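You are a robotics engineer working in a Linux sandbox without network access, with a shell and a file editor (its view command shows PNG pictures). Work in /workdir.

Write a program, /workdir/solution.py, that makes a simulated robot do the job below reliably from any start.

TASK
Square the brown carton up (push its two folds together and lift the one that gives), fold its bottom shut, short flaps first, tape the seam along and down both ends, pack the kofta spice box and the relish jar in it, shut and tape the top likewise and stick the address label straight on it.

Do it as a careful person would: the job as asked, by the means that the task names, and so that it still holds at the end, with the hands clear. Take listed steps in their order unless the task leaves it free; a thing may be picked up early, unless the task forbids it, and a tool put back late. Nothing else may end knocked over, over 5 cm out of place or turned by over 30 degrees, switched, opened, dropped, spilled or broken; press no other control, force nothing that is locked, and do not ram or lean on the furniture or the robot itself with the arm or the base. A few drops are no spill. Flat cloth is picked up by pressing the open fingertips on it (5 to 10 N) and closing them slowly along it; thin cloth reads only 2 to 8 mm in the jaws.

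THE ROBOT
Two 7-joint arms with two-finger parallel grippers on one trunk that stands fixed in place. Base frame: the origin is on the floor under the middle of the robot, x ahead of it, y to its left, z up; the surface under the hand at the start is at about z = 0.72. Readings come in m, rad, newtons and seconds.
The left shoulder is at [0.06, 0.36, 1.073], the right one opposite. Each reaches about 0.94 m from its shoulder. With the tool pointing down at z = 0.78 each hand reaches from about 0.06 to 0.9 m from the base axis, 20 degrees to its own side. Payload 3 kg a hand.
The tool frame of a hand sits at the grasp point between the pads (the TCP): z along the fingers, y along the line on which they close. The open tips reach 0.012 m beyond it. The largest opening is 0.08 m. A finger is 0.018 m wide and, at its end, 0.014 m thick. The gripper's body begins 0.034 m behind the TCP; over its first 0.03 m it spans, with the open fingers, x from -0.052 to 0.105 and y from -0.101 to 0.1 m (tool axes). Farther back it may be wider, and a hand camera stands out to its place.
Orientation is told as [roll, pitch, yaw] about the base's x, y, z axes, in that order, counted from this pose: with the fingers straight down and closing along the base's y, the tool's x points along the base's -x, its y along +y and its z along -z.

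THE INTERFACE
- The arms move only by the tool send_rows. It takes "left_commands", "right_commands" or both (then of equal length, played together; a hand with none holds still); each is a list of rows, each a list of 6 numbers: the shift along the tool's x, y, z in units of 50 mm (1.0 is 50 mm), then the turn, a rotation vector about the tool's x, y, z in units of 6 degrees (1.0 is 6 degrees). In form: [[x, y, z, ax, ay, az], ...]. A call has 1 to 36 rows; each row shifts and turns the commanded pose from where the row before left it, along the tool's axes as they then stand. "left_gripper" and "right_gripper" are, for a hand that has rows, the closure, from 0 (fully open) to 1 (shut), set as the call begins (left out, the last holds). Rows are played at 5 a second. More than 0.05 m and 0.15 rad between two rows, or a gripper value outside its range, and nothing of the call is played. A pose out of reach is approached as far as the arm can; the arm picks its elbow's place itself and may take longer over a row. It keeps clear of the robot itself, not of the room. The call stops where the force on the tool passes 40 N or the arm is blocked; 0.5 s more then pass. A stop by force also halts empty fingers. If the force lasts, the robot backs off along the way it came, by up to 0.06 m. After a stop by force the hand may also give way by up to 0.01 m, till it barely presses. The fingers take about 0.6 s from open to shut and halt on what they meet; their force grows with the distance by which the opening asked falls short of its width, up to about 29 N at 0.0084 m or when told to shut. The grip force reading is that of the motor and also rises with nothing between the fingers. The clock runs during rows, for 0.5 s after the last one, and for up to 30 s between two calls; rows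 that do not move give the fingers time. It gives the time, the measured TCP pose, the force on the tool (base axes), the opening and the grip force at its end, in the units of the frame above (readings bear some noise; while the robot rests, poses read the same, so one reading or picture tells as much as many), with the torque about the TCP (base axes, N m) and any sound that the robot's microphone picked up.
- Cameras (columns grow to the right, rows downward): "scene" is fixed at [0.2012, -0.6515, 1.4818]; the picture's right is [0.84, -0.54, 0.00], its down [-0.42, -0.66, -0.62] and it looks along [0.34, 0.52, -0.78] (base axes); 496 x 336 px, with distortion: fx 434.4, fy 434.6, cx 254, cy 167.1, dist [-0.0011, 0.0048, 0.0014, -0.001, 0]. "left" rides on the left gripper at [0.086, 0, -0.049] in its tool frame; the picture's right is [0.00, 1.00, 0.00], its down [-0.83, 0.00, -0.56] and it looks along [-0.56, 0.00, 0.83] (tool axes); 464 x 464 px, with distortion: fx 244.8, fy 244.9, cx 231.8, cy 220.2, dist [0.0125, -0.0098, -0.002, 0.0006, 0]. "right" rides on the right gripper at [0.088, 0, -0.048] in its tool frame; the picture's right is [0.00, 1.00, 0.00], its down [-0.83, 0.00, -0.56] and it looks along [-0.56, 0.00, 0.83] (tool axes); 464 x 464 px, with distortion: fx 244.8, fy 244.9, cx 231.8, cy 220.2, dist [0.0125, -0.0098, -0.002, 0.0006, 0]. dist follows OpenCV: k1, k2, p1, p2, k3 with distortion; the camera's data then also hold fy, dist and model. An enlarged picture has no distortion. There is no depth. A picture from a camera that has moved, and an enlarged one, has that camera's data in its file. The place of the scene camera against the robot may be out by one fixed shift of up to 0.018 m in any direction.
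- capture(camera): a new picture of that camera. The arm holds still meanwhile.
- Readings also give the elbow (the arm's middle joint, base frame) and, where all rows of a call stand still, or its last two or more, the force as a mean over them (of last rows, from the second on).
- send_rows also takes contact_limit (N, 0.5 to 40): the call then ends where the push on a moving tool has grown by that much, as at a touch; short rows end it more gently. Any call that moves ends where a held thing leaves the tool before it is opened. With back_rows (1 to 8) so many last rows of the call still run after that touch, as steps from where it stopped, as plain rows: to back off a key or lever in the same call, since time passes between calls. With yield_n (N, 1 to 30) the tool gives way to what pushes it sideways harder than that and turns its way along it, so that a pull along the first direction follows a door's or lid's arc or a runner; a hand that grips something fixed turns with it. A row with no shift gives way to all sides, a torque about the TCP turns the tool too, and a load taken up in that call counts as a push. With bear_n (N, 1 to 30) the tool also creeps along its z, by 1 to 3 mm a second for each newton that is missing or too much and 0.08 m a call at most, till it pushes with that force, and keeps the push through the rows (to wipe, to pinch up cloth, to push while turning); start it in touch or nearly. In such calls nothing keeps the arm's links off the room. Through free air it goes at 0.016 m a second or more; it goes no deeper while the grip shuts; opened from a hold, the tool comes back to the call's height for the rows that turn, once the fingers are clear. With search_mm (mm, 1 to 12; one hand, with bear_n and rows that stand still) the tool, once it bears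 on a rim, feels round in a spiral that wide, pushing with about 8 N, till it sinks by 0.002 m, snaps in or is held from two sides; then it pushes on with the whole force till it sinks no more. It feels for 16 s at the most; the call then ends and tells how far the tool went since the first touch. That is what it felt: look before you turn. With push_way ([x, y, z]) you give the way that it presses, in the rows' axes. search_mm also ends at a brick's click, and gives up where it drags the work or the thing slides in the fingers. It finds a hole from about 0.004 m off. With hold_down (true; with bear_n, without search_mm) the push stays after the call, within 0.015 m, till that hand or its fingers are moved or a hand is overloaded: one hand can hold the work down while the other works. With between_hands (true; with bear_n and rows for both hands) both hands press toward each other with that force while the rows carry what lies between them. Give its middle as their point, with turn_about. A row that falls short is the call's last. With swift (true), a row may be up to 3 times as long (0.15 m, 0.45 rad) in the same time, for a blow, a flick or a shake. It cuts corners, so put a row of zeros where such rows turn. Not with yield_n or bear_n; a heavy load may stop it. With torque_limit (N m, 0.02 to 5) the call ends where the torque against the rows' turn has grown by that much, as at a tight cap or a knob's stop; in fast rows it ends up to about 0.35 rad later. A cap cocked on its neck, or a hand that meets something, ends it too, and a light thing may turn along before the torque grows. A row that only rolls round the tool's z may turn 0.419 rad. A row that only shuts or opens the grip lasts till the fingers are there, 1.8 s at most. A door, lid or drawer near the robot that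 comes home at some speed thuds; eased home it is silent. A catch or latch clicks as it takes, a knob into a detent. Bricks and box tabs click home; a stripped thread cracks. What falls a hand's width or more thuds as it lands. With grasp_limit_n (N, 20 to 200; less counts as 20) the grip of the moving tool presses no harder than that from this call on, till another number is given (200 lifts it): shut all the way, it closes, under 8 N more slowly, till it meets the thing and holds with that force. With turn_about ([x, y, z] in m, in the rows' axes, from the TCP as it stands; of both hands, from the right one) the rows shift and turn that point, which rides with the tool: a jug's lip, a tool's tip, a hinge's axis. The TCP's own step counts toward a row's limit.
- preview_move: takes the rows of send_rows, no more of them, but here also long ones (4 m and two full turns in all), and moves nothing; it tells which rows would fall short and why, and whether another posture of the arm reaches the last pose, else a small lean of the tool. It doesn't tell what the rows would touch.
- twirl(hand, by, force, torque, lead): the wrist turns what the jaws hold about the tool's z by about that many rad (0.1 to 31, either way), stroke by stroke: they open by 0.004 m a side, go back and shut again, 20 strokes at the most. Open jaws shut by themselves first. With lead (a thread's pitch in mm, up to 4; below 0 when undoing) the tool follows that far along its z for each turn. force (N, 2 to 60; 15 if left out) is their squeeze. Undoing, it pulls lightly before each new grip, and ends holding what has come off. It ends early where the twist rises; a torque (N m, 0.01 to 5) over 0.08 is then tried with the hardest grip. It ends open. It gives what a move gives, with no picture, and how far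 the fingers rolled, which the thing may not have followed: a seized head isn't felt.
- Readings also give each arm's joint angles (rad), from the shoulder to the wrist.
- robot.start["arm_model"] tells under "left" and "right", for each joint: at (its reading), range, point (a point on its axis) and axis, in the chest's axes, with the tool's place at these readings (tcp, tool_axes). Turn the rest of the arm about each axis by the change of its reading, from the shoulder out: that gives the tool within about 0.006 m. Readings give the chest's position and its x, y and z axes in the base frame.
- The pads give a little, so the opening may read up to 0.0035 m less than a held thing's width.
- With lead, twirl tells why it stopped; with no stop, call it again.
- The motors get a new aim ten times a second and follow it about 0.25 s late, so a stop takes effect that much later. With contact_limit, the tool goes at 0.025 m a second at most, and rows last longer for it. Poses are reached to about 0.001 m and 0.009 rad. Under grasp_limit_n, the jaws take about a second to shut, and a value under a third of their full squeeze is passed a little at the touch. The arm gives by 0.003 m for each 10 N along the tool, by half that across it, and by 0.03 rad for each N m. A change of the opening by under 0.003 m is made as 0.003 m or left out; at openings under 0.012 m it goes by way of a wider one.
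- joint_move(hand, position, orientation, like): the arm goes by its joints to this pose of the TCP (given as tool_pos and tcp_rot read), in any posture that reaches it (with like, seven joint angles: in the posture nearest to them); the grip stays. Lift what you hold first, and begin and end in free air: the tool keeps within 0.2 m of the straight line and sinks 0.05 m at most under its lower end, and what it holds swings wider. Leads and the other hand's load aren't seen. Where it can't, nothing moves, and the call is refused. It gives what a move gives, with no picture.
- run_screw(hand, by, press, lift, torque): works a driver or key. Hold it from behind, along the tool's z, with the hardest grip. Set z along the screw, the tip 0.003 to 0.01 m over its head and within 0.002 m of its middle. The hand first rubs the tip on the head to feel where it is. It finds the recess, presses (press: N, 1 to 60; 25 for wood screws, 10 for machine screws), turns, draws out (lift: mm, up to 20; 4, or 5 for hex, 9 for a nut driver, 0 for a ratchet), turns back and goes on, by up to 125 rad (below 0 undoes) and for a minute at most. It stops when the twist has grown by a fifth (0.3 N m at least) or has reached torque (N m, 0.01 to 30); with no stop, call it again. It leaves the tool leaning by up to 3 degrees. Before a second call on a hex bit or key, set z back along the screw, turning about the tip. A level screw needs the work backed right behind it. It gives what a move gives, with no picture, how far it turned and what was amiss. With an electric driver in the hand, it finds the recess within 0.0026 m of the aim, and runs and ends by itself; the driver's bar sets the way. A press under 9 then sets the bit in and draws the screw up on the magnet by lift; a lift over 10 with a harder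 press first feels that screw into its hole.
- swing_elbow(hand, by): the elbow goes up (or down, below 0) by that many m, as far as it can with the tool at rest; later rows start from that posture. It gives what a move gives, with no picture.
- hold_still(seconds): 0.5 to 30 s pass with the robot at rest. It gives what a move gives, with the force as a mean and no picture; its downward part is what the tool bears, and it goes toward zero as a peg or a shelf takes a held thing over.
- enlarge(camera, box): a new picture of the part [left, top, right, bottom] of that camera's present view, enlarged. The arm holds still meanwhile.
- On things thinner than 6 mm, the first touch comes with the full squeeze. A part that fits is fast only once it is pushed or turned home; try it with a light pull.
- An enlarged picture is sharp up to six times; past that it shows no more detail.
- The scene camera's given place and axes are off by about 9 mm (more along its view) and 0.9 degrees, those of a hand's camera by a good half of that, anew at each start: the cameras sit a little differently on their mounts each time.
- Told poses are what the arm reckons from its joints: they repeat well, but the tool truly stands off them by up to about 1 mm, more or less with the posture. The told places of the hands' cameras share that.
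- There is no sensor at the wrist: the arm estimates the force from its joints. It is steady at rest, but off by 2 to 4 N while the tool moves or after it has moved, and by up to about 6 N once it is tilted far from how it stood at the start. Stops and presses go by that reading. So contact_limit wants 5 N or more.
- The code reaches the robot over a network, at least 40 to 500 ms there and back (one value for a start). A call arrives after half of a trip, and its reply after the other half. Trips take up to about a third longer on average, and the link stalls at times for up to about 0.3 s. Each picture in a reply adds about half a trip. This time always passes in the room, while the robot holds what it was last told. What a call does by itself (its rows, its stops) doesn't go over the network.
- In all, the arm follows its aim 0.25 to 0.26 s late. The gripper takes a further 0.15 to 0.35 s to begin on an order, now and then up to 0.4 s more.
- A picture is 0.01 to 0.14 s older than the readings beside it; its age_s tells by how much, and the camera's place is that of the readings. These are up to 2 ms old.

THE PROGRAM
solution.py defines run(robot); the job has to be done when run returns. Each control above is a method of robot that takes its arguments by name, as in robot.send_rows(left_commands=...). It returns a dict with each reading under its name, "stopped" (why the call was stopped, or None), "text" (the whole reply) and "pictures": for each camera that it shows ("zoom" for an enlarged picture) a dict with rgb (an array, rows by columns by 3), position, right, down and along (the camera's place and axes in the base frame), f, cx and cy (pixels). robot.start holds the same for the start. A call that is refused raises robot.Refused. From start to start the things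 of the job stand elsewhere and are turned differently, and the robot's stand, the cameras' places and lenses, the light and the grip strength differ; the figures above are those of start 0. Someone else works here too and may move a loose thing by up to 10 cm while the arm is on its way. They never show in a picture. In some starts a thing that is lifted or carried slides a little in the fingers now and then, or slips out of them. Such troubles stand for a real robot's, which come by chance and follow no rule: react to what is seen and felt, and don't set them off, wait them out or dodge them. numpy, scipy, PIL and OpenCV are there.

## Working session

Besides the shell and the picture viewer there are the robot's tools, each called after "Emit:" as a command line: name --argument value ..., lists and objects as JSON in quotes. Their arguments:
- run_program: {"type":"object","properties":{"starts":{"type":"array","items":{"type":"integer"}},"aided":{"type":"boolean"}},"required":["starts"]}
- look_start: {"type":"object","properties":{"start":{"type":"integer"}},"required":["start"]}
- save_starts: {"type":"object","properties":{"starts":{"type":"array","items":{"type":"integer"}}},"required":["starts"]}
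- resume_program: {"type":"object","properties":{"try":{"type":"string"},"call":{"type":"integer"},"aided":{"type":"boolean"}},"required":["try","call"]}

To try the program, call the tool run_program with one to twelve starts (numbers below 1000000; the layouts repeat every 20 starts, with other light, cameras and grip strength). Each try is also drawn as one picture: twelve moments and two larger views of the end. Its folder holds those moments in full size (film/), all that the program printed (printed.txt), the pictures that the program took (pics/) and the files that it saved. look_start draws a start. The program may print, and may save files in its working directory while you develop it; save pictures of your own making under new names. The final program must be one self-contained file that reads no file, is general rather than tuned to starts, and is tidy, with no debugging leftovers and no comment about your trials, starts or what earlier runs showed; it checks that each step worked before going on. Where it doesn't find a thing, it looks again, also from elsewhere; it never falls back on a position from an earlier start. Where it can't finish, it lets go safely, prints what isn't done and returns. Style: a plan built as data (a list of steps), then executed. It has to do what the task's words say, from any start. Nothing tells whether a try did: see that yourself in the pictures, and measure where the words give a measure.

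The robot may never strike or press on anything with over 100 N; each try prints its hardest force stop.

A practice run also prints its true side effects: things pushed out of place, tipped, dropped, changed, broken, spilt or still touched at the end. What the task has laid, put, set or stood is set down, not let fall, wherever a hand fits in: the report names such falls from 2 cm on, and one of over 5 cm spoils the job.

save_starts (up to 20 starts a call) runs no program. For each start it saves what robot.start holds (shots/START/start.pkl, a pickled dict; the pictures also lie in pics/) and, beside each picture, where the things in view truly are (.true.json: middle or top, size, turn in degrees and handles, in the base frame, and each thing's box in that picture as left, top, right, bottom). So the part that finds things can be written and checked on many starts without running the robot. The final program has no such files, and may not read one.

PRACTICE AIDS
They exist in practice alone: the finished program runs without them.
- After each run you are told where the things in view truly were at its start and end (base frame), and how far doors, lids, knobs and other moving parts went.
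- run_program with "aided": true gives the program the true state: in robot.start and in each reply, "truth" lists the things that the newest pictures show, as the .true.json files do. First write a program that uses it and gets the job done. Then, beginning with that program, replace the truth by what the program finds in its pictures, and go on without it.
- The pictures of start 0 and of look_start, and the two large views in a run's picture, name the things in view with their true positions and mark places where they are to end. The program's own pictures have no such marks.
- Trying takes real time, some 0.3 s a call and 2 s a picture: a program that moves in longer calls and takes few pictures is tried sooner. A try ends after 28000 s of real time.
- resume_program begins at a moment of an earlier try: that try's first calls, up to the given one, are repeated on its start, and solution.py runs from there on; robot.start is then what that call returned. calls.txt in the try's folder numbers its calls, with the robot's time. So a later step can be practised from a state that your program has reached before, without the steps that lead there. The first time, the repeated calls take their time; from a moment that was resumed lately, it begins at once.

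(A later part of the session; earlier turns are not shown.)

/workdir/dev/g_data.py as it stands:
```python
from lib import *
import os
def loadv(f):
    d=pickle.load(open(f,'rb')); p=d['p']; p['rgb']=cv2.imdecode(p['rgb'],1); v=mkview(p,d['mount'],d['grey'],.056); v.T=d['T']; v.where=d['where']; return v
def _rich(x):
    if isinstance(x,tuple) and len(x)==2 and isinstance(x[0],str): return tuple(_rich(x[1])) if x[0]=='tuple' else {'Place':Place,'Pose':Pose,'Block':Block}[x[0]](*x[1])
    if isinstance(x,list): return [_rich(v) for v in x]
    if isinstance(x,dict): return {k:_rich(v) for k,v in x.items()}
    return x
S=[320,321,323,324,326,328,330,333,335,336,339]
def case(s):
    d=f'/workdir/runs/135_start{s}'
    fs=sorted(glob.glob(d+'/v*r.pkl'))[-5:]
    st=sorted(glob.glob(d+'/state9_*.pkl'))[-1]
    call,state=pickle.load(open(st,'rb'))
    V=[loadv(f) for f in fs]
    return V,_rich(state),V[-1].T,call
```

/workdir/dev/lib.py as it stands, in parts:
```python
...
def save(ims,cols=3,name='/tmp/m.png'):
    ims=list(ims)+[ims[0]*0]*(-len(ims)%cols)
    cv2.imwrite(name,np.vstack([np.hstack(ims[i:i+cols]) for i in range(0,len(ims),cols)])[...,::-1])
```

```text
truly, at the start (base frame, m): brown carton middle [0.6, -0.125, 0.722], turned -90.0 degrees; kofta spice box middle [0.475, 0.192, 0.74], turned 3.0 degrees; brown carton inside top [0.555, -0.125, 0.798], turned -90.0 degrees; relish jar middle [0.496, 0.027, 0.752], turned 95.0 degrees; address label middle [0.695, 0.13, 0.795], turned -90.0 degrees; brown carton back bottom flap middle [0.511, -0.275, 0.731], turned to 0.0 degrees (shut 90.0, open 0.0); label feeder middle [0.721, 0.13, 0.757], turned -90.0 degrees; brown carton back wall middle [0.6, -0.275, 0.731], turned to 178.0 degrees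 (shut 90.0, open 0.0); brown carton back top flap middle [0.689, -0.275, 0.731], turned to 0.0 degrees (shut 90.0, open 0.0); brown carton front bottom flap middle [0.511, -0.125, 0.722], turned to 0.0 degrees (shut 90.0, open 0.0); brown carton left bottom flap middle [0.515, -0.09, 0.728], turned to 0.0 degrees (shut 90.0, open 0.0); brown carton left wall middle [0.6, -0.09, 0.728], turned to 2.0 degrees (shut 90.0, open 0.0); red tape gun middle [0.564, -0.556, 0.749], turned 10.0 degrees; brown carton front top flap middle [0.689, -0.125, 0.722], turned to 0.0 degrees (shut 90.0, open 0.0); brown carton left top flap middle [0.685, -0.09, 0.728], turned to 0.0 degrees (shut 90.0, open 0.0)
truly, at the end (base frame, m): brown carton middle [0.534, -0.088, 0.846], turned -160.0 degrees; kofta spice box middle [0.475, 0.192, 0.74], turned 3.0 degrees; relish jar middle [0.55, 0.329, 0.752], turned 95.0 degrees; address label middle [0.695, 0.13, 0.795], turned -90.0 degrees; brown carton front bottom flap middle [0.544, -0.116, 0.921], turned to 52.1 degrees (shut 90.0, open 0.0); brown carton back bottom flap middle [0.569, -0.206, 0.921], turned to 52.1 degrees (shut 90.0, open 0.0); brown carton right bottom flap middle [0.488, -0.187, 0.894], turned to 88.7 degrees (shut 90.0, open 0.0); brown carton back wall middle [0.579, -0.235, 0.846], turned to 92.5 degrees (shut 90.0, open 0.0); brown carton left bottom flap middle [0.626, -0.135, 0.894], turned to 88.7 degrees (shut 90.0, open 0.0); brown carton right wall middle [0.451, -0.199, 0.846], turned to 87.5 degrees (shut 90.0, open 0.0); brown carton front top flap middle [0.534, -0.089, 0.758], turned to 1.6 degrees (shut 90.0, open 0.0); brown carton back top flap middle [0.579, -0.235, 0.758], turned to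 0.1 degrees (shut 90.0, open 0.0); brown carton right top flap middle [0.451, -0.199, 0.762], turned to -0.0 degrees (shut 90.0, open 0.0); red tape gun middle [0.731, -0.208, 0.769], turned -140.0 degrees
truly, parts that move: brown carton back bottom flap turns from 90 (shut) to 0 (open) degrees: 0 at the start, -16.3 to 89.1 on the way, 52.1 at the end; brown carton back wall turns from 90 (shut) to 0 (open) degrees: 178 at the start, 45 to 178 on the way, 92.5 at the end; brown carton back top flap turns from 90 (shut) to 0 (open) degrees: 0 at the start, 0 to 3.6 on the way, 0.1 at the end; brown carton front bottom flap turns from 90 (shut) to 0 (open) degrees: 0 at the start, -2.4 to 89.9 on the way, 52.1 at the end; brown carton left bottom flap turns from 90 (shut) to 0 (open) degrees: 0 at the start, 0 to 112.7 on the way, 88.7 at the end; brown carton left wall turns from 90 (shut) to 0 (open) degrees: 2 at the start, 2 to 135 on the way, 87.5 at the end; brown carton front top flap turns from 90 (shut) to 0 (open) degrees: 0 at the start, -0.9 to 3.1 on the way, 1.6 at the end; brown carton left top flap turns from 90 (shut) to 0 (open) degrees: 0 at the start, 0 to 0 on the way, 0 at the end
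Trouble on trying to tape the bottom: dropped
Trouble on trying to tape the bottom: right hand out of reach, approached as far as the arm can: row 24 (row 2
Trouble on trying to tape the bottom: right hand out of reach, approached as far as the arm can: row 24 (row 2
Trouble on trying to tape the bottom: right hand out of reach, approached as far as the arm can: row 24 (row 2
Trouble on trying to tape the bottom: right hand out of reach, approached as far as the arm can: row 24 (row 2
Trouble on trying to tape the bottom: right hand out of reach, approached as far as the arm can: row 24 (row 2
Trouble on trying to tape the bottom: right hand out of reach, approached as far as the arm can: row 8 (row 8:
Stopped, as it doesn't work. Not done: tape the bottom; turn it upright; spread the top open; pack the spice b

start 348: the program ran to its end; ended at 1154 s after 531 calls; force stops 5, the hardest at 40 N; side effects: none; picture: runs/140_start348/film.png
truly, at the start (base frame, m): brown carton middle [0.51, -0.131, 0.722], turned -108.0 degrees; kofta spice box middle [0.389, 0.166, 0.74], turned -67.0 degrees; brown carton inside top [0.468, -0.117, 0.798], turned -108.0 degrees; relish jar middle [0.53, 0.296, 0.752], turned -72.0 degrees; address label middle [0.543, 0.103, 0.795], turned -83.0 degrees; leaflet middle [0.821, -0.133, 0.853], turned -88.0 degrees; brown carton left top flap middle [0.602, -0.124, 0.728], turned to 0.0 degrees (shut 90.0, open 0.0); brown carton front top flap middle [0.594, -0.159, 0.722], turned to 0.0 degrees (shut 90.0, open 0.0); brown carton back top flap middle [0.548, -0.301, 0.731], turned to 0.0 degrees (shut 90.0, open 0.0); brown carton left wall middle [0.521, -0.098, 0.728], turned to 2.0 degrees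 (shut 90.0, open 0.0); label feeder middle [0.569, 0.106, 0.757], turned -83.0 degrees; brown carton right top flap middle [0.533, -0.333, 0.724], turned to -0.0 degrees (shut 90.0, open 0.0); brown carton back wall middle [0.463, -0.274, 0.731], turned to 178.0 degrees (shut 90.0, open 0.0); brown carton right wall middle [0.452, -0.307, 0.724], turned to 2.0 degrees (shut 90.0, open 0.0); brown carton left bottom flap middle [0.44, -0.071, 0.728], turned to 0.0 degrees (shut 90.0, open 0.0); brown carton front bottom flap middle [0.426, -0.103, 0.722], turned to 0.0 degrees (shut 90.0, open 0.0)
truly, at the end (base frame, m): brown carton middle [0.436, -0.156, 0.772], turned 30.0 degrees; address label middle [0.543, 0.103, 0.795], turned -83.0 degrees; brown carton right top flap middle [0.54, -0.186, 0.819], turned to 90.0 degrees (shut 90.0, open 0.0); brown carton left top flap middle [0.411, -0.257, 0.819], turned to 90.0 degrees (shut 90.0, open 0.0); brown carton back top flap middle [0.496, -0.254, 0.823], turned to 90.3 degrees (shut 90.0, open 0.0); brown carton front top flap middle [0.455, -0.189, 0.823], turned to 90.3 degrees (shut 90.0, open 0.0); brown carton right wall middle [0.573, -0.167, 0.772], turned to 88.7 degrees (shut 90.0, open 0.0); brown carton left wall middle [0.378, -0.277, 0.772], turned to 88.7 degrees (shut 90.0, open 0.0); brown carton back wall middle [0.515, -0.288, 0.772], turned to 91.3 degrees (shut 90.0, open 0.0); red tape gun middle [0.492, -0.494, 0.749], turned 10.0 degrees; label feeder middle [0.569, 0.106, 0.757], turned -83.0 degrees; leaflet middle [0.87, -0.126, 0.853], turned -76.0 degrees
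truly, parts that move: brown carton left top flap turns from 90 (shut) to 0 (open) degrees: 0 at the start, 0 to 119.9 on the way, 90 at the end; brown carton front top flap turns from 90 (shut) to 0 (open) degrees: 0 at the start, -98.6 to 90.3 on the way, 90.3 at the end; brown carton back top flap turns from 90 (shut) to 0 (open) degrees: 0 at the start, -99.6 to 90.5 on the way, 90.3 at the end; brown carton left wall turns from 90 (shut) to 0 (open) degrees: 2 at the start, 2 to 135 on the way, 88.7 at the end; brown carton right top flap turns from 90 (shut) to 0 (open) degrees: -0 at the start, -0 to 121 on the way, 90 at the end; brown carton back wall turns from 90 (shut) to 0 (open) degrees: 178 at the start, 45 to 178 on the way, 91.3 at the end; brown carton right wall turns from 90 (shut) to 0 (open) degrees: 2 at the start, 2 to 135 on the way, 88.7 at the end; brown carton left bottom flap turns from 90 (shut) to 0 (open) degrees: 0 at the start, 0 to 112.5 on the way, 89.7 at the end
Trouble on trying to tape the top: dropped
Trouble on trying to tape the top: stopped in row 3 (right hand): the force on the tool passed its limit at 40
Trouble on trying to tape the top: stopped in row 3 (right hand): the force on the tool passed its limit at 40
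Trouble on trying to tape the top: stopped in row 3 (right hand): the force on the tool passed its limit at 40
Trouble on trying to tape the top: stopped in row 3 (right hand): the force on the tool passed its limit at 40
Trouble on trying to tape the top: stopped in row 5 (right hand): the force on the tool passed its limit at 40
Stopped, as end of the practice. Not done: make room for labelling; peel the label off; lay the label on the l

start 350: the program ran to its end; ended at 589 s after 288 calls; force stops 0; side effects: none; picture: runs/140_start350/film.png
truly, at the start (base frame, m): brown carton middle [0.6, -0.225, 0.722], turned -90.0 degrees; kofta spice box middle [0.516, 0.037, 0.74], turned -58.0 degrees; brown carton inside top [0.555, -0.225, 0.798], turned -90.0 degrees; relish jar middle [0.597, 0.071, 0.752], turned 86.0 degrees; address label middle [0.695, 0.03, 0.795], turned -90.0 degrees; label feeder middle [0.721, 0.03, 0.757], turned -90.0 degrees; brown carton back bottom flap middle [0.511, -0.375, 0.731], turned to 0.0 degrees (shut 90.0, open 0.0); brown carton back wall middle [0.6, -0.375, 0.731], turned to 178.0 degrees (shut 90.0, open 0.0); brown carton front bottom flap middle [0.511, -0.225, 0.722], turned to 0.0 degrees (shut 90.0, open 0.0); brown carton left bottom flap middle [0.515, -0.19, 0.728], turned to 0.0 degrees (shut 90.0, open 0.0); brown carton back top flap middle [0.689, -0.375, 0.731], turned to 0.0 degrees (shut 90.0, open 0.0); brown carton left wall middle [0.6, -0.19, 0.728], turned to 2.0 degrees (shut 90.0, open 0.0); brown carton front top flap middle [0.689, -0.225, 0.722], turned to 0.0 degrees (shut 90.0, open 0.0); brown carton left top flap middle [0.685, -0.19, 0.728], turned to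 0.0 degrees (shut 90.0, open 0.0); red tape gun middle [0.564, -0.656, 0.749], turned 10.0 degrees
truly, at the end (base frame, m): brown carton middle [0.53, -0.082, 0.846], turned -161.0 degrees; kofta spice box middle [0.489, 0.27, 0.74], turned 0.0 degrees; relish jar middle [0.611, 0.18, 0.752], turned 26.0 degrees; address label middle [0.695, 0.03, 0.795], turned -90.0 degrees; brown carton front bottom flap middle [0.538, -0.106, 0.925], turned to 43.0 degrees (shut 90.0, open 0.0); brown carton back bottom flap middle [0.564, -0.2, 0.92], turned to 52.4 degrees (shut 90.0, open 0.0); brown carton right bottom flap middle [0.483, -0.181, 0.894], turned to 88.7 degrees (shut 90.0, open 0.0); brown carton back wall middle [0.574, -0.229, 0.846], turned to 92.4 degrees (shut 90.0, open 0.0); brown carton right wall middle [0.446, -0.192, 0.846], turned to 87.6 degrees (shut 90.0, open 0.0); brown carton left bottom flap middle [0.621, -0.13, 0.894], turned to 88.5 degrees (shut 90.0, open 0.0); red tape gun middle [0.582, -0.322, 0.807], turned -39.0 degrees; brown carton front top flap middle [0.53, -0.083, 0.758], turned to 2.1 degrees (shut 90.0, open 0.0); brown carton back top flap middle [0.574, -0.229, 0.758], turned to -0.2 degrees (shut 90.0, open 0.0); brown carton right top flap middle [0.446, -0.192, 0.762], turned to -0.0 degrees (shut 90.0, open 0.0)
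truly, parts that move: brown carton back bottom flap turns from 90 (shut) to 0 (open) degrees: 0 at the start, -12.6 to 90.5 on the way, 52.4 at the end; brown carton back wall turns from 90 (shut) to 0 (open) degrees: 178 at the start, 45 to 178 on the way, 92.4 at the end; brown carton front bottom flap turns from 90 (shut) to 0 (open) degrees: 0 at the start, -2.2 to 86.9 on the way, 43 at the end; brown carton left bottom flap turns from 90 (shut) to 0 (open) degrees: 0 at the start, 0 to 114.3 on the way, 88.5 at the end; brown carton back top flap turns from 90 (shut) to 0 (open) degrees: 0 at the start, -0.5 to 4.9 on the way, -0.2 at the end; brown carton left wall turns from 90 (shut) to 0 (open) degrees: 2 at the start, 2 to 135 on the way, 87.6 at the end; brown carton front top flap turns from 90 (shut) to 0 (open) degrees: 0 at the start, -1.1 to 2.1 on the way, 2.1 at the end; brown carton left top flap turns from 90 (shut) to 0 (open) degrees: 0 at the start, -0.1 to 0 on the way, -0.1 at the end
Trouble on trying to tape the bottom: stopped in row 12 (right hand): the held thing left the tool; the comman
Trouble on trying to tape the bottom: stopped in row 20 (right hand): the held thing left the tool; the comman
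Trouble on trying to tape the bottom: the gun is nowhere to be seen
Trouble on trying to tape the bottom: the gun is nowhere to be seen
Trouble on trying to tape the bottom: the gun is nowhere to be seen
Trouble on trying to tape the bottom: the gun is nowhere to be seen
Trouble on trying to tape the bottom: the gun is nowhere to be seen
Stopped, as it doesn't work. Not done: tape the bottom; turn it upright; spread the top open; pack the spice b

start 353: the program ran to its end; ended at 1029 s after 417 calls; force stops 0; side effects: none; picture: runs/140_start353/film.png
truly, at the start (base frame, m): brown carton middle [0.494, -0.071, 0.722], turned -65.0 degrees; kofta spice box middle [0.466, 0.274, 0.74], turned -163.0 degrees; brown carton inside top [0.454, -0.09, 0.798], turned -65.0 degrees; relish jar middle [0.373, 0.12, 0.752], turned -113.0 degrees; address label middle [0.587, 0.148, 0.795], turned -69.0 degrees; label feeder middle [0.611, 0.158, 0.757], turned -69.0 degrees; brown carton back bottom flap middle [0.477, -0.244, 0.731], turned to 0.0 degrees (shut 90.0, open 0.0); brown carton back wall middle [0.558, -0.207, 0.731], turned to 178.0 degrees (shut 90.0, open 0.0); brown carton left top flap middle [0.556, -0.003, 0.728], turned to 0.0 degrees (shut 90.0, open 0.0); brown carton right bottom flap middle [0.496, -0.275, 0.724], turned to -0.0 degrees (shut 90.0, open 0.0); brown carton front bottom flap middle [0.414, -0.109, 0.722], turned to 0.0 degrees (shut 90.0, open 0.0); brown carton back top flap middle [0.638, -0.169, 0.731], turned to 0.0 degrees (shut 90.0, open 0.0); brown carton left wall middle [0.48, -0.039, 0.728], turned to 2.0 degrees (shut 90.0, open 0.0); brown carton left bottom flap middle [0.403, -0.075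, 0.728], turned to 0.0 degrees (shut 90.0, open 0.0); brown carton front top flap middle [0.575, -0.033, 0.722], turned to 0.0 degrees (shut 90.0, open 0.0); leaflet middle [0.845, -0.209, 0.853], turned -88.0 degrees
truly, at the end (base frame, m): brown carton middle [0.469, -0.093, 0.772], turned 24.0 degrees; address label middle [0.587, 0.148, 0.795], turned -69.0 degrees; brown carton right top flap middle [0.569, -0.132, 0.819], turned to 90.0 degrees (shut 90.0, open 0.0); brown carton left top flap middle [0.435, -0.193, 0.819], turned to 90.0 degrees (shut 90.0, open 0.0); brown carton back top flap middle [0.518, -0.198, 0.823], turned to 90.3 degrees (shut 90.0, open 0.0); brown carton front top flap middle [0.485, -0.128, 0.823], turned to 90.3 degrees (shut 90.0, open 0.0); brown carton right wall middle [0.604, -0.117, 0.772], turned to 89.6 degrees (shut 90.0, open 0.0); brown carton left wall middle [0.4, -0.209, 0.772], turned to 89.6 degrees (shut 90.0, open 0.0); brown carton back wall middle [0.534, -0.233, 0.772], turned to 90.4 degrees (shut 90.0, open 0.0); label feeder middle [0.611, 0.158, 0.757], turned -69.0 degrees; red tape gun middle [0.539, -0.514, 0.749], turned 14.0 degrees; leaflet middle [0.848, -0.209, 0.853], turned -88.0 degrees
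truly, parts that move: brown carton back bottom flap turns from 90 (shut) to 0 (open) degrees: 0 at the start, -19 to 90.3 on the way, 90 at the end; brown carton back wall turns from 90 (shut) to 0 (open) degrees: 178 at the start, 45 to 178 on the way, 90.4 at the end; brown carton left top flap turns from 90 (shut) to 0 (open) degrees: 0 at the start, 0 to 116.7 on the way, 90 at the end; brown carton right bottom flap turns from 90 (shut) to 0 (open) degrees: -0 at the start, -0 to 112.3 on the way, 89.7 at the end; brown carton front bottom flap turns from 90 (shut) to 0 (open) degrees: 0 at the start, -2.3 to 90.3 on the way, 90 at the end; brown carton back top flap turns from 90 (shut) to 0 (open) degrees: 0 at the start, -99.9 to 90.3 on the way, 90.3 at the end; brown carton left wall turns from 90 (shut) to 0 (open) degrees: 2 at the start, 2 to 135 on the way, 89.6 at the end; brown carton left bottom flap turns from 90 (shut) to 0 (open) degrees: 0 at the start, 0 to 111.1 on the way, 89.7 at the end
Trouble on trying to pack the relish jar: the jar is not where it was
Trouble on trying to tape the top: dropped
Stopped, as end of the practice. Not done: peel the label off; lay the label on the lid; press the label on

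start 355: the program ran to its end; ended at 729 s after 315 calls; force stops 0; side effects: none; picture: runs/140_start355/film.png
truly, at the start (base frame, m): brown carton middle [0.576, -0.168, 0.722], turned -93.0 degrees; kofta spice box middle [0.606, 0.058, 0.74], turned -25.0 degrees; brown carton inside top [0.531, -0.166, 0.798], turned -93.0 degrees; relish jar middle [0.47, -0.024, 0.752], turned -12.0 degrees; address label middle [0.758, 0.026, 0.795], turned -94.0 degrees; brown carton back wall middle [0.568, -0.318, 0.731], turned to 178.0 degrees (shut 90.0, open 0.0); brown carton back bottom flap middle [0.479, -0.313, 0.731], turned to 0.0 degrees (shut 90.0, open 0.0); brown carton right wall middle [0.566, -0.353, 0.724], turned to 2.0 degrees (shut 90.0, open 0.0); brown carton back top flap middle [0.656, -0.323, 0.731], turned to 0.0 degrees (shut 90.0, open 0.0); brown carton front bottom flap middle [0.487, -0.163, 0.722], turned to 0.0 degrees (shut 90.0, open 0.0); brown carton left bottom flap middle [0.493, -0.129, 0.728], turned to 0.0 degrees (shut 90.0, open 0.0); brown carton left wall middle [0.578, -0.133, 0.728], turned to 2.0 degrees (shut 90.0, open 0.0); brown carton front top flap middle [0.664, -0.173, 0.722], turned to 0.0 degrees (shut 90.0, open 0.0); brown carton left top flap middle [0.662, -0.138, 0.728], turned to 0.0 degrees (shut 90.0, open 0.0); label feeder middle [0.784, 0.024, 0.757], turned -94.0 degrees
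truly, at the end (base frame, m): brown carton middle [0.547, -0.07, 0.846], turned -165.0 degrees; kofta spice box middle [0.671, 0.149, 0.74], turned 0.0 degrees; relish jar middle [0.579, 0.238, 0.752], turned -16.0 degrees; address label middle [0.758, 0.026, 0.795], turned -94.0 degrees; brown carton back bottom flap middle [0.573, -0.191, 0.92], turned to 52.5 degrees (shut 90.0, open 0.0); brown carton front bottom flap middle [0.555, -0.099, 0.92], turned to 52.4 degrees (shut 90.0, open 0.0); brown carton right bottom flap middle [0.493, -0.166, 0.894], turned to 88.7 degrees (shut 90.0, open 0.0); brown carton back wall middle [0.581, -0.22, 0.846], turned to 92.4 degrees (shut 90.0, open 0.0); brown carton left bottom flap middle [0.635, -0.125, 0.894], turned to 88.7 degrees (shut 90.0, open 0.0); brown carton right wall middle [0.456, -0.174, 0.846], turned to 87.6 degrees (shut 90.0, open 0.0); brown carton back top flap middle [0.581, -0.22, 0.758], turned to -0.1 degrees (shut 90.0, open 0.0); brown carton front top flap middle [0.548, -0.071, 0.758], turned to 1.7 degrees (shut 90.0, open 0.0); brown carton right top flap middle [0.456, -0.174, 0.762], turned to -0.0 degrees (shut 90.0, open 0.0); red tape gun middle [0.715, -0.24, 0.769], turned -144.0 degrees
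truly, parts that move: brown carton back wall turns from 90 (shut) to 0 (open) degrees: 178 at the start, 45 to 178 on the way, 92.4 at the end; brown carton back bottom flap turns from 90 (shut) to 0 (open) degrees: 0 at the start, -17.3 to 90.5 on the way, 52.5 at the end; brown carton right wall turns from 90 (shut) to 0 (open) degrees: 2 at the start, 2 to 135 on the way, 87.6 at the end; brown carton back top flap turns from 90 (shut) to 0 (open) degrees: 0 at the start, -0.1 to 2.9 on the way, -0.1 at the end; brown carton front bottom flap turns from 90 (shut) to 0 (open) degrees: 0 at the start, -2.3 to 90 on the way, 52.4 at the end; brown carton left bottom flap turns from 90 (shut) to 0 (open) degrees: 0 at the start, 0 to 113.9 on the way, 88.7 at the end; brown carton left wall turns from 90 (shut) to 0 (open) degrees: 2 at the start, 2 to 135 on the way, 87.6 at the end; brown carton front top flap turns from 90 (shut) to 0 (open) degrees: 0 at the start, -1 to 3.2 on the way, 1.7 at the end
Trouble on trying to make room: stopped in row 5 (left hand): the held thing left the tool; the commanded pose
Trouble on trying to tape the bottom: dropped
Trouble on trying to tape the bottom: the right hand can't get at the gun
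Trouble on trying to tape the bottom: right hand out of reach, approached as far as the arm can: row 8 (row 8:
Trouble on trying to tape the bottom: the right hand can't get at the gun
Trouble on trying to tape the bottom: the right hand can't get at the gun
Trouble on trying to tape the bottom: the right hand can't get at the gun
Trouble on trying to tape the bottom: the right hand can't get at the gun
Stopped, as it doesn't work. Not done: tape the bottom; turn it upright; spread the top open; pack the spice b

start 356: the program ran to its end; ended at 655 s after 292 calls; force stops 0; side effects: none; picture: runs/140_start356/film.png
truly, at the start (base frame, m): brown carton middle [0.588, -0.107, 0.722], turned -78.0 degrees; kofta spice box middle [0.59, 0.289, 0.74], turned -69.0 degrees; brown carton inside top [0.544, -0.116, 0.798], turned -78.0 degrees; relish jar middle [0.594, 0.116, 0.752], turned -63.0 degrees; address label middle [0.805, 0.134, 0.795], turned -84.0 degrees; brown carton back wall middle [0.618, -0.254, 0.731], turned to 178.0 degrees (shut 90.0, open 0.0); brown carton back bottom flap middle [0.531, -0.272, 0.731], turned to 0.0 degrees (shut 90.0, open 0.0); brown carton back top flap middle [0.705, -0.236, 0.731], turned to 0.0 degrees (shut 90.0, open 0.0); brown carton left wall middle [0.581, -0.073, 0.728], turned to 2.0 degrees (shut 90.0, open 0.0); brown carton front bottom flap middle [0.501, -0.125, 0.722], turned to 0.0 degrees (shut 90.0, open 0.0); brown carton right bottom flap middle [0.542, -0.306, 0.724], turned to -0.0 degrees (shut 90.0, open 0.0); brown carton front top flap middle [0.675, -0.09, 0.722], turned to 0.0 degrees (shut 90.0, open 0.0); brown carton left bottom flap middle [0.497,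 -0.09, 0.728], turned to 0.0 degrees (shut 90.0, open 0.0); brown carton left top flap middle [0.664, -0.056, 0.728], turned to 0.0 degrees (shut 90.0, open 0.0); label feeder middle [0.831, 0.137, 0.757], turned -84.0 degrees; red tape gun middle [0.703, -0.489, 0.749], turned 34.0 degrees
truly, at the end (base frame, m): brown carton middle [0.563, -0.073, 0.846], turned -160.0 degrees; kofta spice box middle [0.58, 0.3, 0.74], turned -135.0 degrees; relish jar middle [0.672, 0.15, 0.752], turned -4.0 degrees; address label middle [0.805, 0.134, 0.795], turned -84.0 degrees; brown carton front bottom flap middle [0.573, -0.101, 0.921], turned to 52.1 degrees (shut 90.0, open 0.0); brown carton back bottom flap middle [0.6, -0.19, 0.92], turned to 52.8 degrees (shut 90.0, open 0.0); brown carton right bottom flap middle [0.518, -0.173, 0.894], turned to 88.7 degrees (shut 90.0, open 0.0); brown carton back wall middle [0.61, -0.219, 0.846], turned to 92.4 degrees (shut 90.0, open 0.0); brown carton right wall middle [0.481, -0.185, 0.846], turned to 87.6 degrees (shut 90.0, open 0.0); brown carton left bottom flap middle [0.655, -0.119, 0.894], turned to 88.7 degrees (shut 90.0, open 0.0); brown carton left wall middle [0.691, -0.107, 0.846], turned to 87.6 degrees (shut 90.0, open 0.0); brown carton front top flap middle [0.563, -0.074, 0.758], turned to 1.7 degrees (shut 90.0, open 0.0); brown carton back top flap middle [0.61, -0.219, 0.758], turned to 0.3 degrees (shut 90.0, open 0.0); brown carton right top flap middle [0.481, -0.184, 0.762], turned to -0.0 degrees (shut 90.0, open 0.0); red tape gun middle [0.741, -0.253, 0.769], turned -153.0 degrees
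truly, parts that move: brown carton back wall turns from 90 (shut) to 0 (open) degrees: 178 at the start, 45 to 178 on the way, 92.4 at the end; brown carton back bottom flap turns from 90 (shut) to 0 (open) degrees: 0 at the start, -19.4 to 90.5 on the way, 52.8 at the end; brown carton back top flap turns from 90 (shut) to 0 (open) degrees: 0 at the start, 0 to 5.4 on the way, 0.3 at the end; brown carton left wall turns from 90 (shut) to 0 (open) degrees: 2 at the start, 2 to 135 on the way, 87.6 at the end; brown carton front bottom flap turns from 90 (shut) to 0 (open) degrees: 0 at the start, -2.4 to 89.6 on the way, 52.1 at the end; brown carton right bottom flap turns from 90 (shut) to 0 (open) degrees: -0 at the start, -0 to 116.1 on the way, 88.7 at the end; brown carton front top flap turns from 90 (shut) to 0 (open) degrees: 0 at the start, -2.1 to 3.5 on the way, 1.7 at the end; brown carton left bottom flap turns from 90 (shut) to 0 (open) degrees: 0 at the start, 0 to 114.5 on the way, 88.7 at the end
Trouble on trying to tape the bottom: dropped
Trouble on trying to tape the bottom: right hand out of reach, approached as far as the arm can: row 8 (row 8:
Trouble on trying to tape the bottom: right hand out of reach, approached as far as the arm can: row 8 (row 8:
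Trouble on trying to tape the bottom: right hand out of reach, approached as far as the arm can: row 8 (row 8:
Trouble on trying to tape the bottom: right hand out of reach, approached as far as the arm can: row 8 (row 8:
Trouble on trying to tape the bottom: right hand out of reach, approached as far as the arm can: row 8 (row 8:
Trouble on trying to tape the bottom: right hand out of reach, approached as far as the arm can: row 8 (row 8:
Stopped, as it doesn't work. Not done: tape the bottom; turn it upright; spread the top open; pack the spice b

start 359: the program ran to its end; ended at 1190 s after 477 calls; force stops 3, the hardest at 40 N; side effects: none; picture: runs/140_start359/film.png
truly, at the start (base frame, m): brown carton middle [0.569, -0.231, 0.722], turned -103.0 degrees; kofta spice box middle [0.466, 0.147, 0.74], turned -28.0 degrees; brown carton inside top [0.526, -0.22, 0.798], turned -103.0 degrees; relish jar middle [0.437, -0.008, 0.752], turned -149.0 degrees; address label middle [0.642, 0.092, 0.795], turned -83.0 degrees; brown carton back wall middle [0.535, -0.377, 0.731], turned to 178.0 degrees (shut 90.0, open 0.0); label feeder middle [0.668, 0.095, 0.757], turned -83.0 degrees; brown carton right wall middle [0.527, -0.411, 0.724], turned to 2.0 degrees (shut 90.0, open 0.0); brown carton back bottom flap middle [0.449, -0.356, 0.731], turned to 0.0 degrees (shut 90.0, open 0.0); brown carton back top flap middle [0.622, -0.397, 0.731], turned to 0.0 degrees (shut 90.0, open 0.0); brown carton right bottom flap middle [0.444, -0.391, 0.724], turned to -0.0 degrees (shut 90.0, open 0.0); brown carton front bottom flap middle [0.483, -0.21, 0.722], turned to 0.0 degrees (shut 90.0, open 0.0); brown carton left wall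 middle [0.577, -0.196, 0.728], turned to 2.0 degrees (shut 90.0, open 0.0); brown carton front top flap middle [0.656, -0.251, 0.722], turned to 0.0 degrees (shut 90.0, open 0.0); brown carton left bottom flap middle [0.494, -0.177, 0.728], turned to 0.0 degrees (shut 90.0, open 0.0); brown carton left top flap middle [0.66, -0.216, 0.728], turned to 0.0 degrees (shut 90.0, open 0.0)
truly, at the end (base frame, m): brown carton middle [0.488, -0.117, 0.772], turned 19.0 degrees; address label middle [0.642, 0.092, 0.795], turned -83.0 degrees; brown carton right top flap middle [0.585, -0.165, 0.819], turned to 90.0 degrees (shut 90.0, open 0.0); brown carton left top flap middle [0.445, -0.213, 0.819], turned to 90.0 degrees (shut 90.0, open 0.0); brown carton back top flap middle [0.529, -0.225, 0.823], turned to 90.3 degrees (shut 90.0, open 0.0); brown carton front top flap middle [0.5, -0.153, 0.823], turned to 90.3 degrees (shut 90.0, open 0.0); brown carton right wall middle [0.62, -0.152, 0.772], turned to 88.6 degrees (shut 90.0, open 0.0); brown carton left wall middle [0.409, -0.227, 0.772], turned to 88.6 degrees (shut 90.0, open 0.0); brown carton back wall middle [0.542, -0.261, 0.772], turned to 91.4 degrees (shut 90.0, open 0.0); label feeder middle [0.668, 0.095, 0.757], turned -83.0 degrees
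truly, parts that move: brown carton back wall turns from 90 (shut) to 0 (open) degrees: 178 at the start, 45 to 178 on the way, 91.4 at the end; brown carton right wall turns from 90 (shut) to 0 (open) degrees: 2 at the start, 2 to 135 on the way, 88.6 at the end; brown carton back bottom flap turns from 90 (shut) to 0 (open) degrees: 0 at the start, -19.4 to 90.4 on the way, 90 at the end; brown carton back top flap turns from 90 (shut) to 0 (open) degrees: 0 at the start, -99 to 90.6 on the way, 90.3 at the end; brown carton right bottom flap turns from 90 (shut) to 0 (open) degrees: -0 at the start, -0 to 114 on the way, 89.7 at the end; brown carton front bottom flap turns from 90 (shut) to 0 (open) degrees: 0 at the start, -2.4 to 90.3 on the way, 90 at the end; brown carton left wall turns from 90 (shut) to 0 (open) degrees: 2 at the start, 2 to 135 on the way, 88.6 at the end; brown carton front top flap turns from 90 (shut) to 0 (open) degrees: 0 at the start, -99.1 to 90.3 on the way, 90.3 at the end
Trouble on trying to tape the bottom: dropped
Trouble on trying to tape the bottom: stopped in row 4 (right hand): the force on the tool passed its limit at
Trouble on trying to tape the bottom: stopped in row 8 (right hand): the force on the tool passed its limit at
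Trouble on trying to tape the bottom: stopped in row 3 (right hand): the force on the tool passed its limit at
Stopped, as end of the practice. Not done: peel the label off; lay the label on the lid; press the label on
```

```bash
cd /workdir/runs; for d in 140_start*; do echo "# $d"; grep -h "^DROPPED\|^LIE\|^!! \|STOP.*limit\|^== 19" $d/log.txt | grep -v "'dropped'\|end of the practice" | cut -c1-130; done
```

```text
# 140_start340
DROPPED False 0.75 0.02 739 -300 747 -101.0 176
LIE overturned gun 741 -300 -99 true 739 -300 747 -101.0 176
LIE overturned gun 578 -609 -101 true 577 -609 747 -102.0 176
LIE gun 576 -646 36 true 575 -647 749 35.0 0
# 140_start343
!! TROUBLE Trouble('the box is not where it was') 1274
DROPPED False 0.79 0.03 590 -299 1048 27.0 90
LIE overturned gun 726 -251 -86 true 725 -250 747 -88.0 176
LIE overturned gun 513 -517 -88 true 512 -515 747 -89.0 176
LIE gun 474 -554 11 true 474 -553 749 11.0 0
# 140_start344
DROPPED True 0.10 0.03 690 -305 747 -102.0 176
LIE overturned gun 691 -305 -101 true 690 -305 747 -102.0 176
LIE overturned gun 501 -614 -100 true 501 -614 747 -101.0 176
LIE gun 522 -602 15 true 524 -602 749 15.0 0
== 19 make room for labelling (call 413)
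# 140_start346
DROPPED False 0.23 0.03 731 -208 769 -140.0 90
LIE gun on edge 725 -217 -139 true 731 -208 769 -140.0 90
!! TROUBLE Trouble('right hand out of reach, approached as far as the arm can: row 24 (row 24: the arm is stretched; short by 0.01
LIE gun on edge 725 -216 -139 true 731 -208 769 -140.0 90
!! TROUBLE Trouble('right hand out of reach, approached as far as the arm can: row 24 (row 24: the arm is stretched; short by 0.01
LIE gun on edge 725 -216 -139 true 731 -208 769 -140.0 90
!! TROUBLE Trouble('right hand out of reach, approached as far as the arm can: row 24 (row 24: the arm is stretched; short by 0.01
LIE gun on edge 725 -217 -139 true 731 -208 769 -140.0 90
!! TROUBLE Trouble('right hand out of reach, approached as far as the arm can: row 24 (row 24: the arm is stretched; short by 0.00
LIE gun on edge 725 -217 -139 true 731 -208 769 -140.0 90
!! TROUBLE Trouble('right hand out of reach, approached as far as the arm can: row 24 (row 24: the arm is stretched; short by 0.01
!! TROUBLE Trouble('right hand out of reach, approached as far as the arm can: row 8 (row 8: the arm is stretched; short by 0.005 
# 140_start348
DROPPED True 0.21 0.04 663 -377 747 -153.0 176
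LIE overturned gun 666 -377 -152 true 663 -377 747 -153.0 176
317 718s drag_gun:1866<retrieve_gun:1921 |R 633 -403 790 F -0 -1 2 w10.1 e7 j7:0.27 | =  STOP stopped in row 3 (right hand): the f
!! TROUBLE Trouble('stopped in row 3 (right hand): the force on the tool passed its limit at 40 N (the readings are from after the
LIE overturned gun 676 -386 -152 true 672 -387 747 -153.0 176
346 773s drag_gun:1866<retrieve_gun:1921 |R 645 -413 792 F 4 -2 2 w0.0 e1 j7:0.23 | =  STOP stopped in row 3 (right hand): the for
!! TROUBLE Trouble('stopped in row 3 (right hand): the force on the tool passed its limit at 40 N (the readings are from after the
LIE overturned gun 682 -398 -153 true 679 -398 747 -154.0 176
375 827s drag_gun:1866<retrieve_gun:1921 |R 651 -424 790 F -0 -1 0 w10.1 e3 j7:0.21 | =  STOP stopped in row 3 (right hand): the f
!! TROUBLE Trouble('stopped in row 3 (right hand): the force on the tool passed its limit at 40 N (the readings are from after the
LIE overturned gun 687 -409 -154 true 685 -408 748 -154.0 177
404 881s drag_gun:1866<retrieve_gun:1921 |R 656 -436 791 F 1 0 0 w0.0 e3 j7:0.23 | =  STOP stopped in row 3 (right hand): the forc
!! TROUBLE Trouble('stopped in row 3 (right hand): the force on the tool passed its limit at 40 N (the readings are from after the
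LIE overturned gun 694 -417 -153 true 690 -417 747 -154.0 176
433 936s drag_gun:1866<retrieve_gun:1921 |R 664 -475 791 F -0 -1 0 w8.9 e4 j7:0.27 | =  STOP stopped in row 5 (right hand): the fo
!! TROUBLE Trouble('stopped in row 5 (right hand): the force on the tool passed its limit at 40 N (the readings are from after the
LIE overturned gun 706 -456 -153 true 703 -456 747 -154.0 176
LIE overturned gun 607 -527 -153 true 604 -528 747 -154.0 176
LIE gun 503 -492 9 true 501 -493 749 9.0 0
== 19 make room for labelling (call 531)
# 140_start350
!! TROUBLE Trouble('stopped in row 12 (right hand): the held thing left the tool; the commanded pose is now the measured one') 840
!! TROUBLE Trouble('stopped in row 20 (right hand): the held thing left the tool; the commanded pose is now the measured one') 840
!! TROUBLE Trouble('the gun is nowhere to be seen') 50
!! TROUBLE Trouble('the gun is nowhere to be seen') 50
!! TROUBLE Trouble('the gun is nowhere to be seen') 50
!! TROUBLE Trouble('the gun is nowhere to be seen') 50
!! TROUBLE Trouble('the gun is nowhere to be seen') 50
# 140_start353
!! TROUBLE Trouble('the jar is not where it was') 1274
DROPPED True 0.60 0.03 678 -324 747 -98.0 176
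LIE overturned gun 680 -326 -97 true 678 -324 747 -98.0 176
LIE overturned gun 548 -467 -99 true 546 -465 747 -100.0 176
LIE gun 541 -515 15 true 541 -513 749 14.0 0
# 140_start355
!! TROUBLE Trouble('stopped in row 5 (left hand): the held thing left the tool; the commanded pose is now the measured one') 840
DROPPED False 0.78 0.01 715 -240 769 -144.0 90
LIE gun on edge 709 -246 -143 true 715 -240 769 -144.0 90
!! TROUBLE Trouble("the right hand can't get at the gun") 50
!! TROUBLE Trouble('right hand out of reach, approached as far as the arm can: row 8 (row 8: the arm is stretched; short by 0.004 
LIE gun on edge 710 -245 -144 true 715 -240 769 -144.0 90
!! TROUBLE Trouble("the right hand can't get at the gun") 50
LIE gun on edge 710 -245 -143 true 715 -240 769 -144.0 90
!! TROUBLE Trouble("the right hand can't get at the gun") 50
LIE gun on edge 710 -245 -144 true 715 -240 769 -144.0 90
!! TROUBLE Trouble("the right hand can't get at the gun") 50
LIE gun on edge 709 -245 -144 true 715 -240 769 -144.0 90
!! TROUBLE Trouble("the right hand can't get at the gun") 50
# 140_start356
DROPPED False 0.52 0.03 741 -253 769 -153.0 90
!! TROUBLE Trouble('right hand out of reach, approached as far as the arm can: row 8 (row 8: the arm is stretched; short by 0.009 
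!! TROUBLE Trouble('right hand out of reach, approached as far as the arm can: row 8 (row 8: the arm is stretched; short by 0.009 
!! TROUBLE Trouble('right hand out of reach, approached as far as the arm can: row 8 (row 8: the arm is stretched; short by 0.01 m
!! TROUBLE Trouble('right hand out of reach, approached as far as the arm can: row 8 (row 8: the arm is stretched; short by 0.011 
!! TROUBLE Trouble('right hand out of reach, approached as far as the arm can: row 8 (row 8: the arm is stretched; short by 0.01 m
!! TROUBLE Trouble('right hand out of reach, approached as far as the arm can: row 8 (row 8: the arm is stretched; short by 0.01 m
# 140_start359
DROPPED False 0.40 0.01 657 -429 747 -173.0 176
LIE overturned gun 658 -429 -172 true 657 -429 747 -173.0 176
175 420s drag_gun:1866<retrieve_gun:1921 |R 627 -460 790 F -0 1 2 w6.2 e4 j7:0.27 | =  STOP stopped in row 4 (right hand): the for
!! TROUBLE Trouble('stopped in row 4 (right hand): the force on the tool passed its limit at 40 N (the readings are from after the
LIE overturned gun 665 -455 -172 true 664 -455 747 -173.0 176
201 481s drag_gun:1866<retrieve_gun:1921 |R 636 -533 790 F -2 0 2 w0.0 e5 | =  STOP stopped in row 8 (right hand): the force on th
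!! TROUBLE Trouble('stopped in row 8 (right hand): the force on the tool passed its limit at 40 N (the readings are from after the
LIE overturned gun 675 -526 -170 true 675 -526 747 -171.0 176
227 541s drag_gun:1866<retrieve_gun:1921 |R 641 -541 790 F -1 0 3 w0.0 e3 j7:0.24 | =  STOP stopped in row 3 (right hand): the for
!! TROUBLE Trouble('stopped in row 3 (right hand): the force on the tool passed its limit at 40 N (the readings are from after the
LIE overturned gun 678 -537 -171 true 679 -536 748 -171.0 178
LIE overturned gun 618 -628 -169 true 616 -628 747 -169.0 176
LIE gun 579 -636 -7 true 580 -637 749 -8.0 0
```

```bash
cd /workdir/dev; sed -n '/^== 9/,$p' ../runs/140_start350/log.txt | grep -v "look v\|   fit\|drift" | grep -v "^[0-9]* [0-9]*s \(look_for_gun:\|park\|untwist\|watch\|rise\|take_posture\|seek\)" | cut -c1-200 | head -32; ls ../runs/140_start350/state9* ../runs/140_start348/state18* ../runs/140_start346/state9* ../runs/140_start355/state9* ../runs/140_start356/state9* | xargs -n1 basename | tr '\n' ' '
cat > /tmp/a.py <<'E'
from g_data import *
fs=sorted(glob.glob('/workdir/runs/140_start350/v*r.pkl'))
V=[loadv(f) for f in fs[-9:]]; V=[v for v in V if 'look_for_gun' in v.where][:3]
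print(V[0].T['red tape gun'])
save([np.clip(v.rgb*120,0,255).astype(np.uint8)[60:400] for v in V],3)
E
export PYTHONPATH=.:$PYTHONPATH; python /tmp/a.py
```

```text
== 9 tape the bottom (call 143)
144 317s tape_seam:1734<action:2290 |L 448 -138 1074 F 2 0 -1 w80.1 e7 |R 449 -520 1079 F -1 1 0 w80.1 e2 | = 
145 321s take:1420<tape_seam:1735 |R 533 -678 886 F -0 -0 1 w55.9 e-4 | = 
147 322s take:1424<tape_seam:1735 |R 533 -679 805 F -0 0 0 w55.9 e-5 | = 
149 326s take:1424<tape_seam:1735 |R 532 -679 745 F -1 0 0 w55.9 e-5 | = 
150 328s take:1428<tape_seam:1735 |R 532 -679 745 F -2 1 3 w22.1 e-5 | =  inhand -35 18 -4 t0
   handle 217 424 0 grip 21.5 gun in hand -35.3 17.6 -4.0 tilt 0
153 332s tape_seam:1743<action:2290 |R 562 -524 862 F 0 -1 0 w0.0 e-8 | =  STOP stopped in row 12 (right hand): the held thing left the tool; the commanded pose is now th inhand -54 11 103 t0
!! TROUBLE Trouble('stopped in row 12 (right hand): the held thing left the tool; the commanded pose is now the measured one') 840
154 334s release:1441<put_back:2110 |R 562 -524 862 F 0 -0 0 w56.4 e-8 | = 
   cpu 4s  carton=(0.553,-0.164,20)[-2,1,-0] label=(0.694,0.029,0)[-1,-1,0] gun=(0.561,-0.656,11)[-19,-157,58] leaflet=(0.852,-0.302,0)[-0,-2,0] jar=(0.610,0.179,0)[-1,-1] box=(0.488,0.268,-0)[-1,-2,-
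== 9 tape the bottom (call 162)
165 359s tape_seam:1734<action:2290 |L 448 -138 1075 F 1 -1 -4 w80.1 e8 |R 450 -520 1079 F 0 0 -0 w80.1 e1 | = 
166 365s take:1420<tape_seam:1735 |R 514 -486 886 F 0 0 -0 w55.9 e1 | = 
168 366s take:1424<tape_seam:1735 |R 514 -486 806 F -1 0 -1 w55.9 e4 | = 
170 370s take:1424<tape_seam:1735 |R 514 -486 746 F -0 1 0 w55.9 e5 | = 
171 373s take:1428<tape_seam:1735 |R 514 -486 746 F -0 0 1 w22.1 e5 | =  inhand -33 17 -3 t0
   handle 207 417 0 grip 20.7 gun in hand -33.4 16.8 -2.8 tilt 0
174 378s tape_seam:1743<action:2290 |R 582 -352 946 F 0 0 -1 w0.0 e19 | c 530 -82 846 y-161 t90 w88 b 88 89 43 52 t 0 0 2 -0  STOP stopped in row 20 (right hand): the held thing left the tool; the com
!! TROUBLE Trouble('stopped in row 20 (right hand): the held thing left the tool; the commanded pose is now the measured one') 840
175 380s release:1441<put_back:2110 |R 582 -351 945 F 0 1 0 w55.9 e19 | = 
   cpu 5s  carton=(0.550,-0.156,19)[-2,1,0] label=(0.694,0.029,0)[-1,-1,0] gun=(0.549,-0.496,-46)[103,-145,-7] leaflet=(0.852,-0.302,0)[-0,-2,0] jar=(0.610,0.179,0)[-1,-1] box=(0.488,0.268,-0)[-1,-2,-
== 9 tape the bottom (call 183)
!! TROUBLE Trouble('the gun is nowhere to be seen') 50
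   cpu 8s  carton=(0.550,-0.156,19)[-2,1,0] label=(0.694,0.029,0)[-1,-1,0] gun=(0.549,-0.496,-46)[103,-145,-7] leaflet=(0.852,-0.302,0)[-0,-2,0] jar=(0.610,0.179,0)[-1,-1] box=(0.488,0.268,-0)[-1,-2,-
== 9 tape the bottom (call 204)
!! TROUBLE Trouble('the gun is nowhere to be seen') 50
   cpu 9s  carton=(0.550,-0.156,19)[-2,0,0] label=(0.694,0.029,0)[-1,-1,0] gun=(0.549,-0.496,-46)[103,-145,-7] leaflet=(0.852,-0.302,0)[-0,-2,0] jar=(0.610,0.179,0)[-1,-1] box=(0.488,0.268,-0)[-1,-2,-
== 9 tape the bottom (call 225)
!! TROUBLE Trouble('the gun is nowhere to be seen') 50
   cpu 8s  carton=(0.550,-0.156,19)[-2,1,0] label=(0.694,0.029,0)[-1,-1,0] gun=(0.549,-0.496,-46)[103,-145,-7] leaflet=(0.852,-0.302,0)[-0,-2,0] jar=(0.610,0.179,0)[-1,-1] box=(0.488,0.268,-0)[-1,-2,-
== 9 tape the bottom (call 246)
state9.pkl state9_160.pkl state9_183.pkl state9_206.pkl state9_229.pkl state9_252.pkl state9_275.pkl state18.pkl state18_296.pkl state18_325.pkl state18_354.pkl state18_383.pkl state18_412.pkl state18_441.pkl state9.pkl state9_162.pkl state9_183.pkl state9_204.pkl state9_225.pkl state9_246.pkl state9_267.pkl state9.pkl state9_185.pkl state9_207.pkl state9_227.pkl state9_249.pkl state9_271.pkl state9_293.pkl state9.pkl state9_172.pkl state9_192.pkl state9_212.pkl state9_232.pkl state9_252.pkl state9_272.pkl {'name': 'red tape gun', 'centre': [0.582, -0.322, 0.807], 'size': [0.307, 0.125, 0.058], 'yaw': -39.0, 'tilt': 90, 'foot_top_z': [0.651, 0.963], 'handles': [[0.544, -0.291, 0.888]]}
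```

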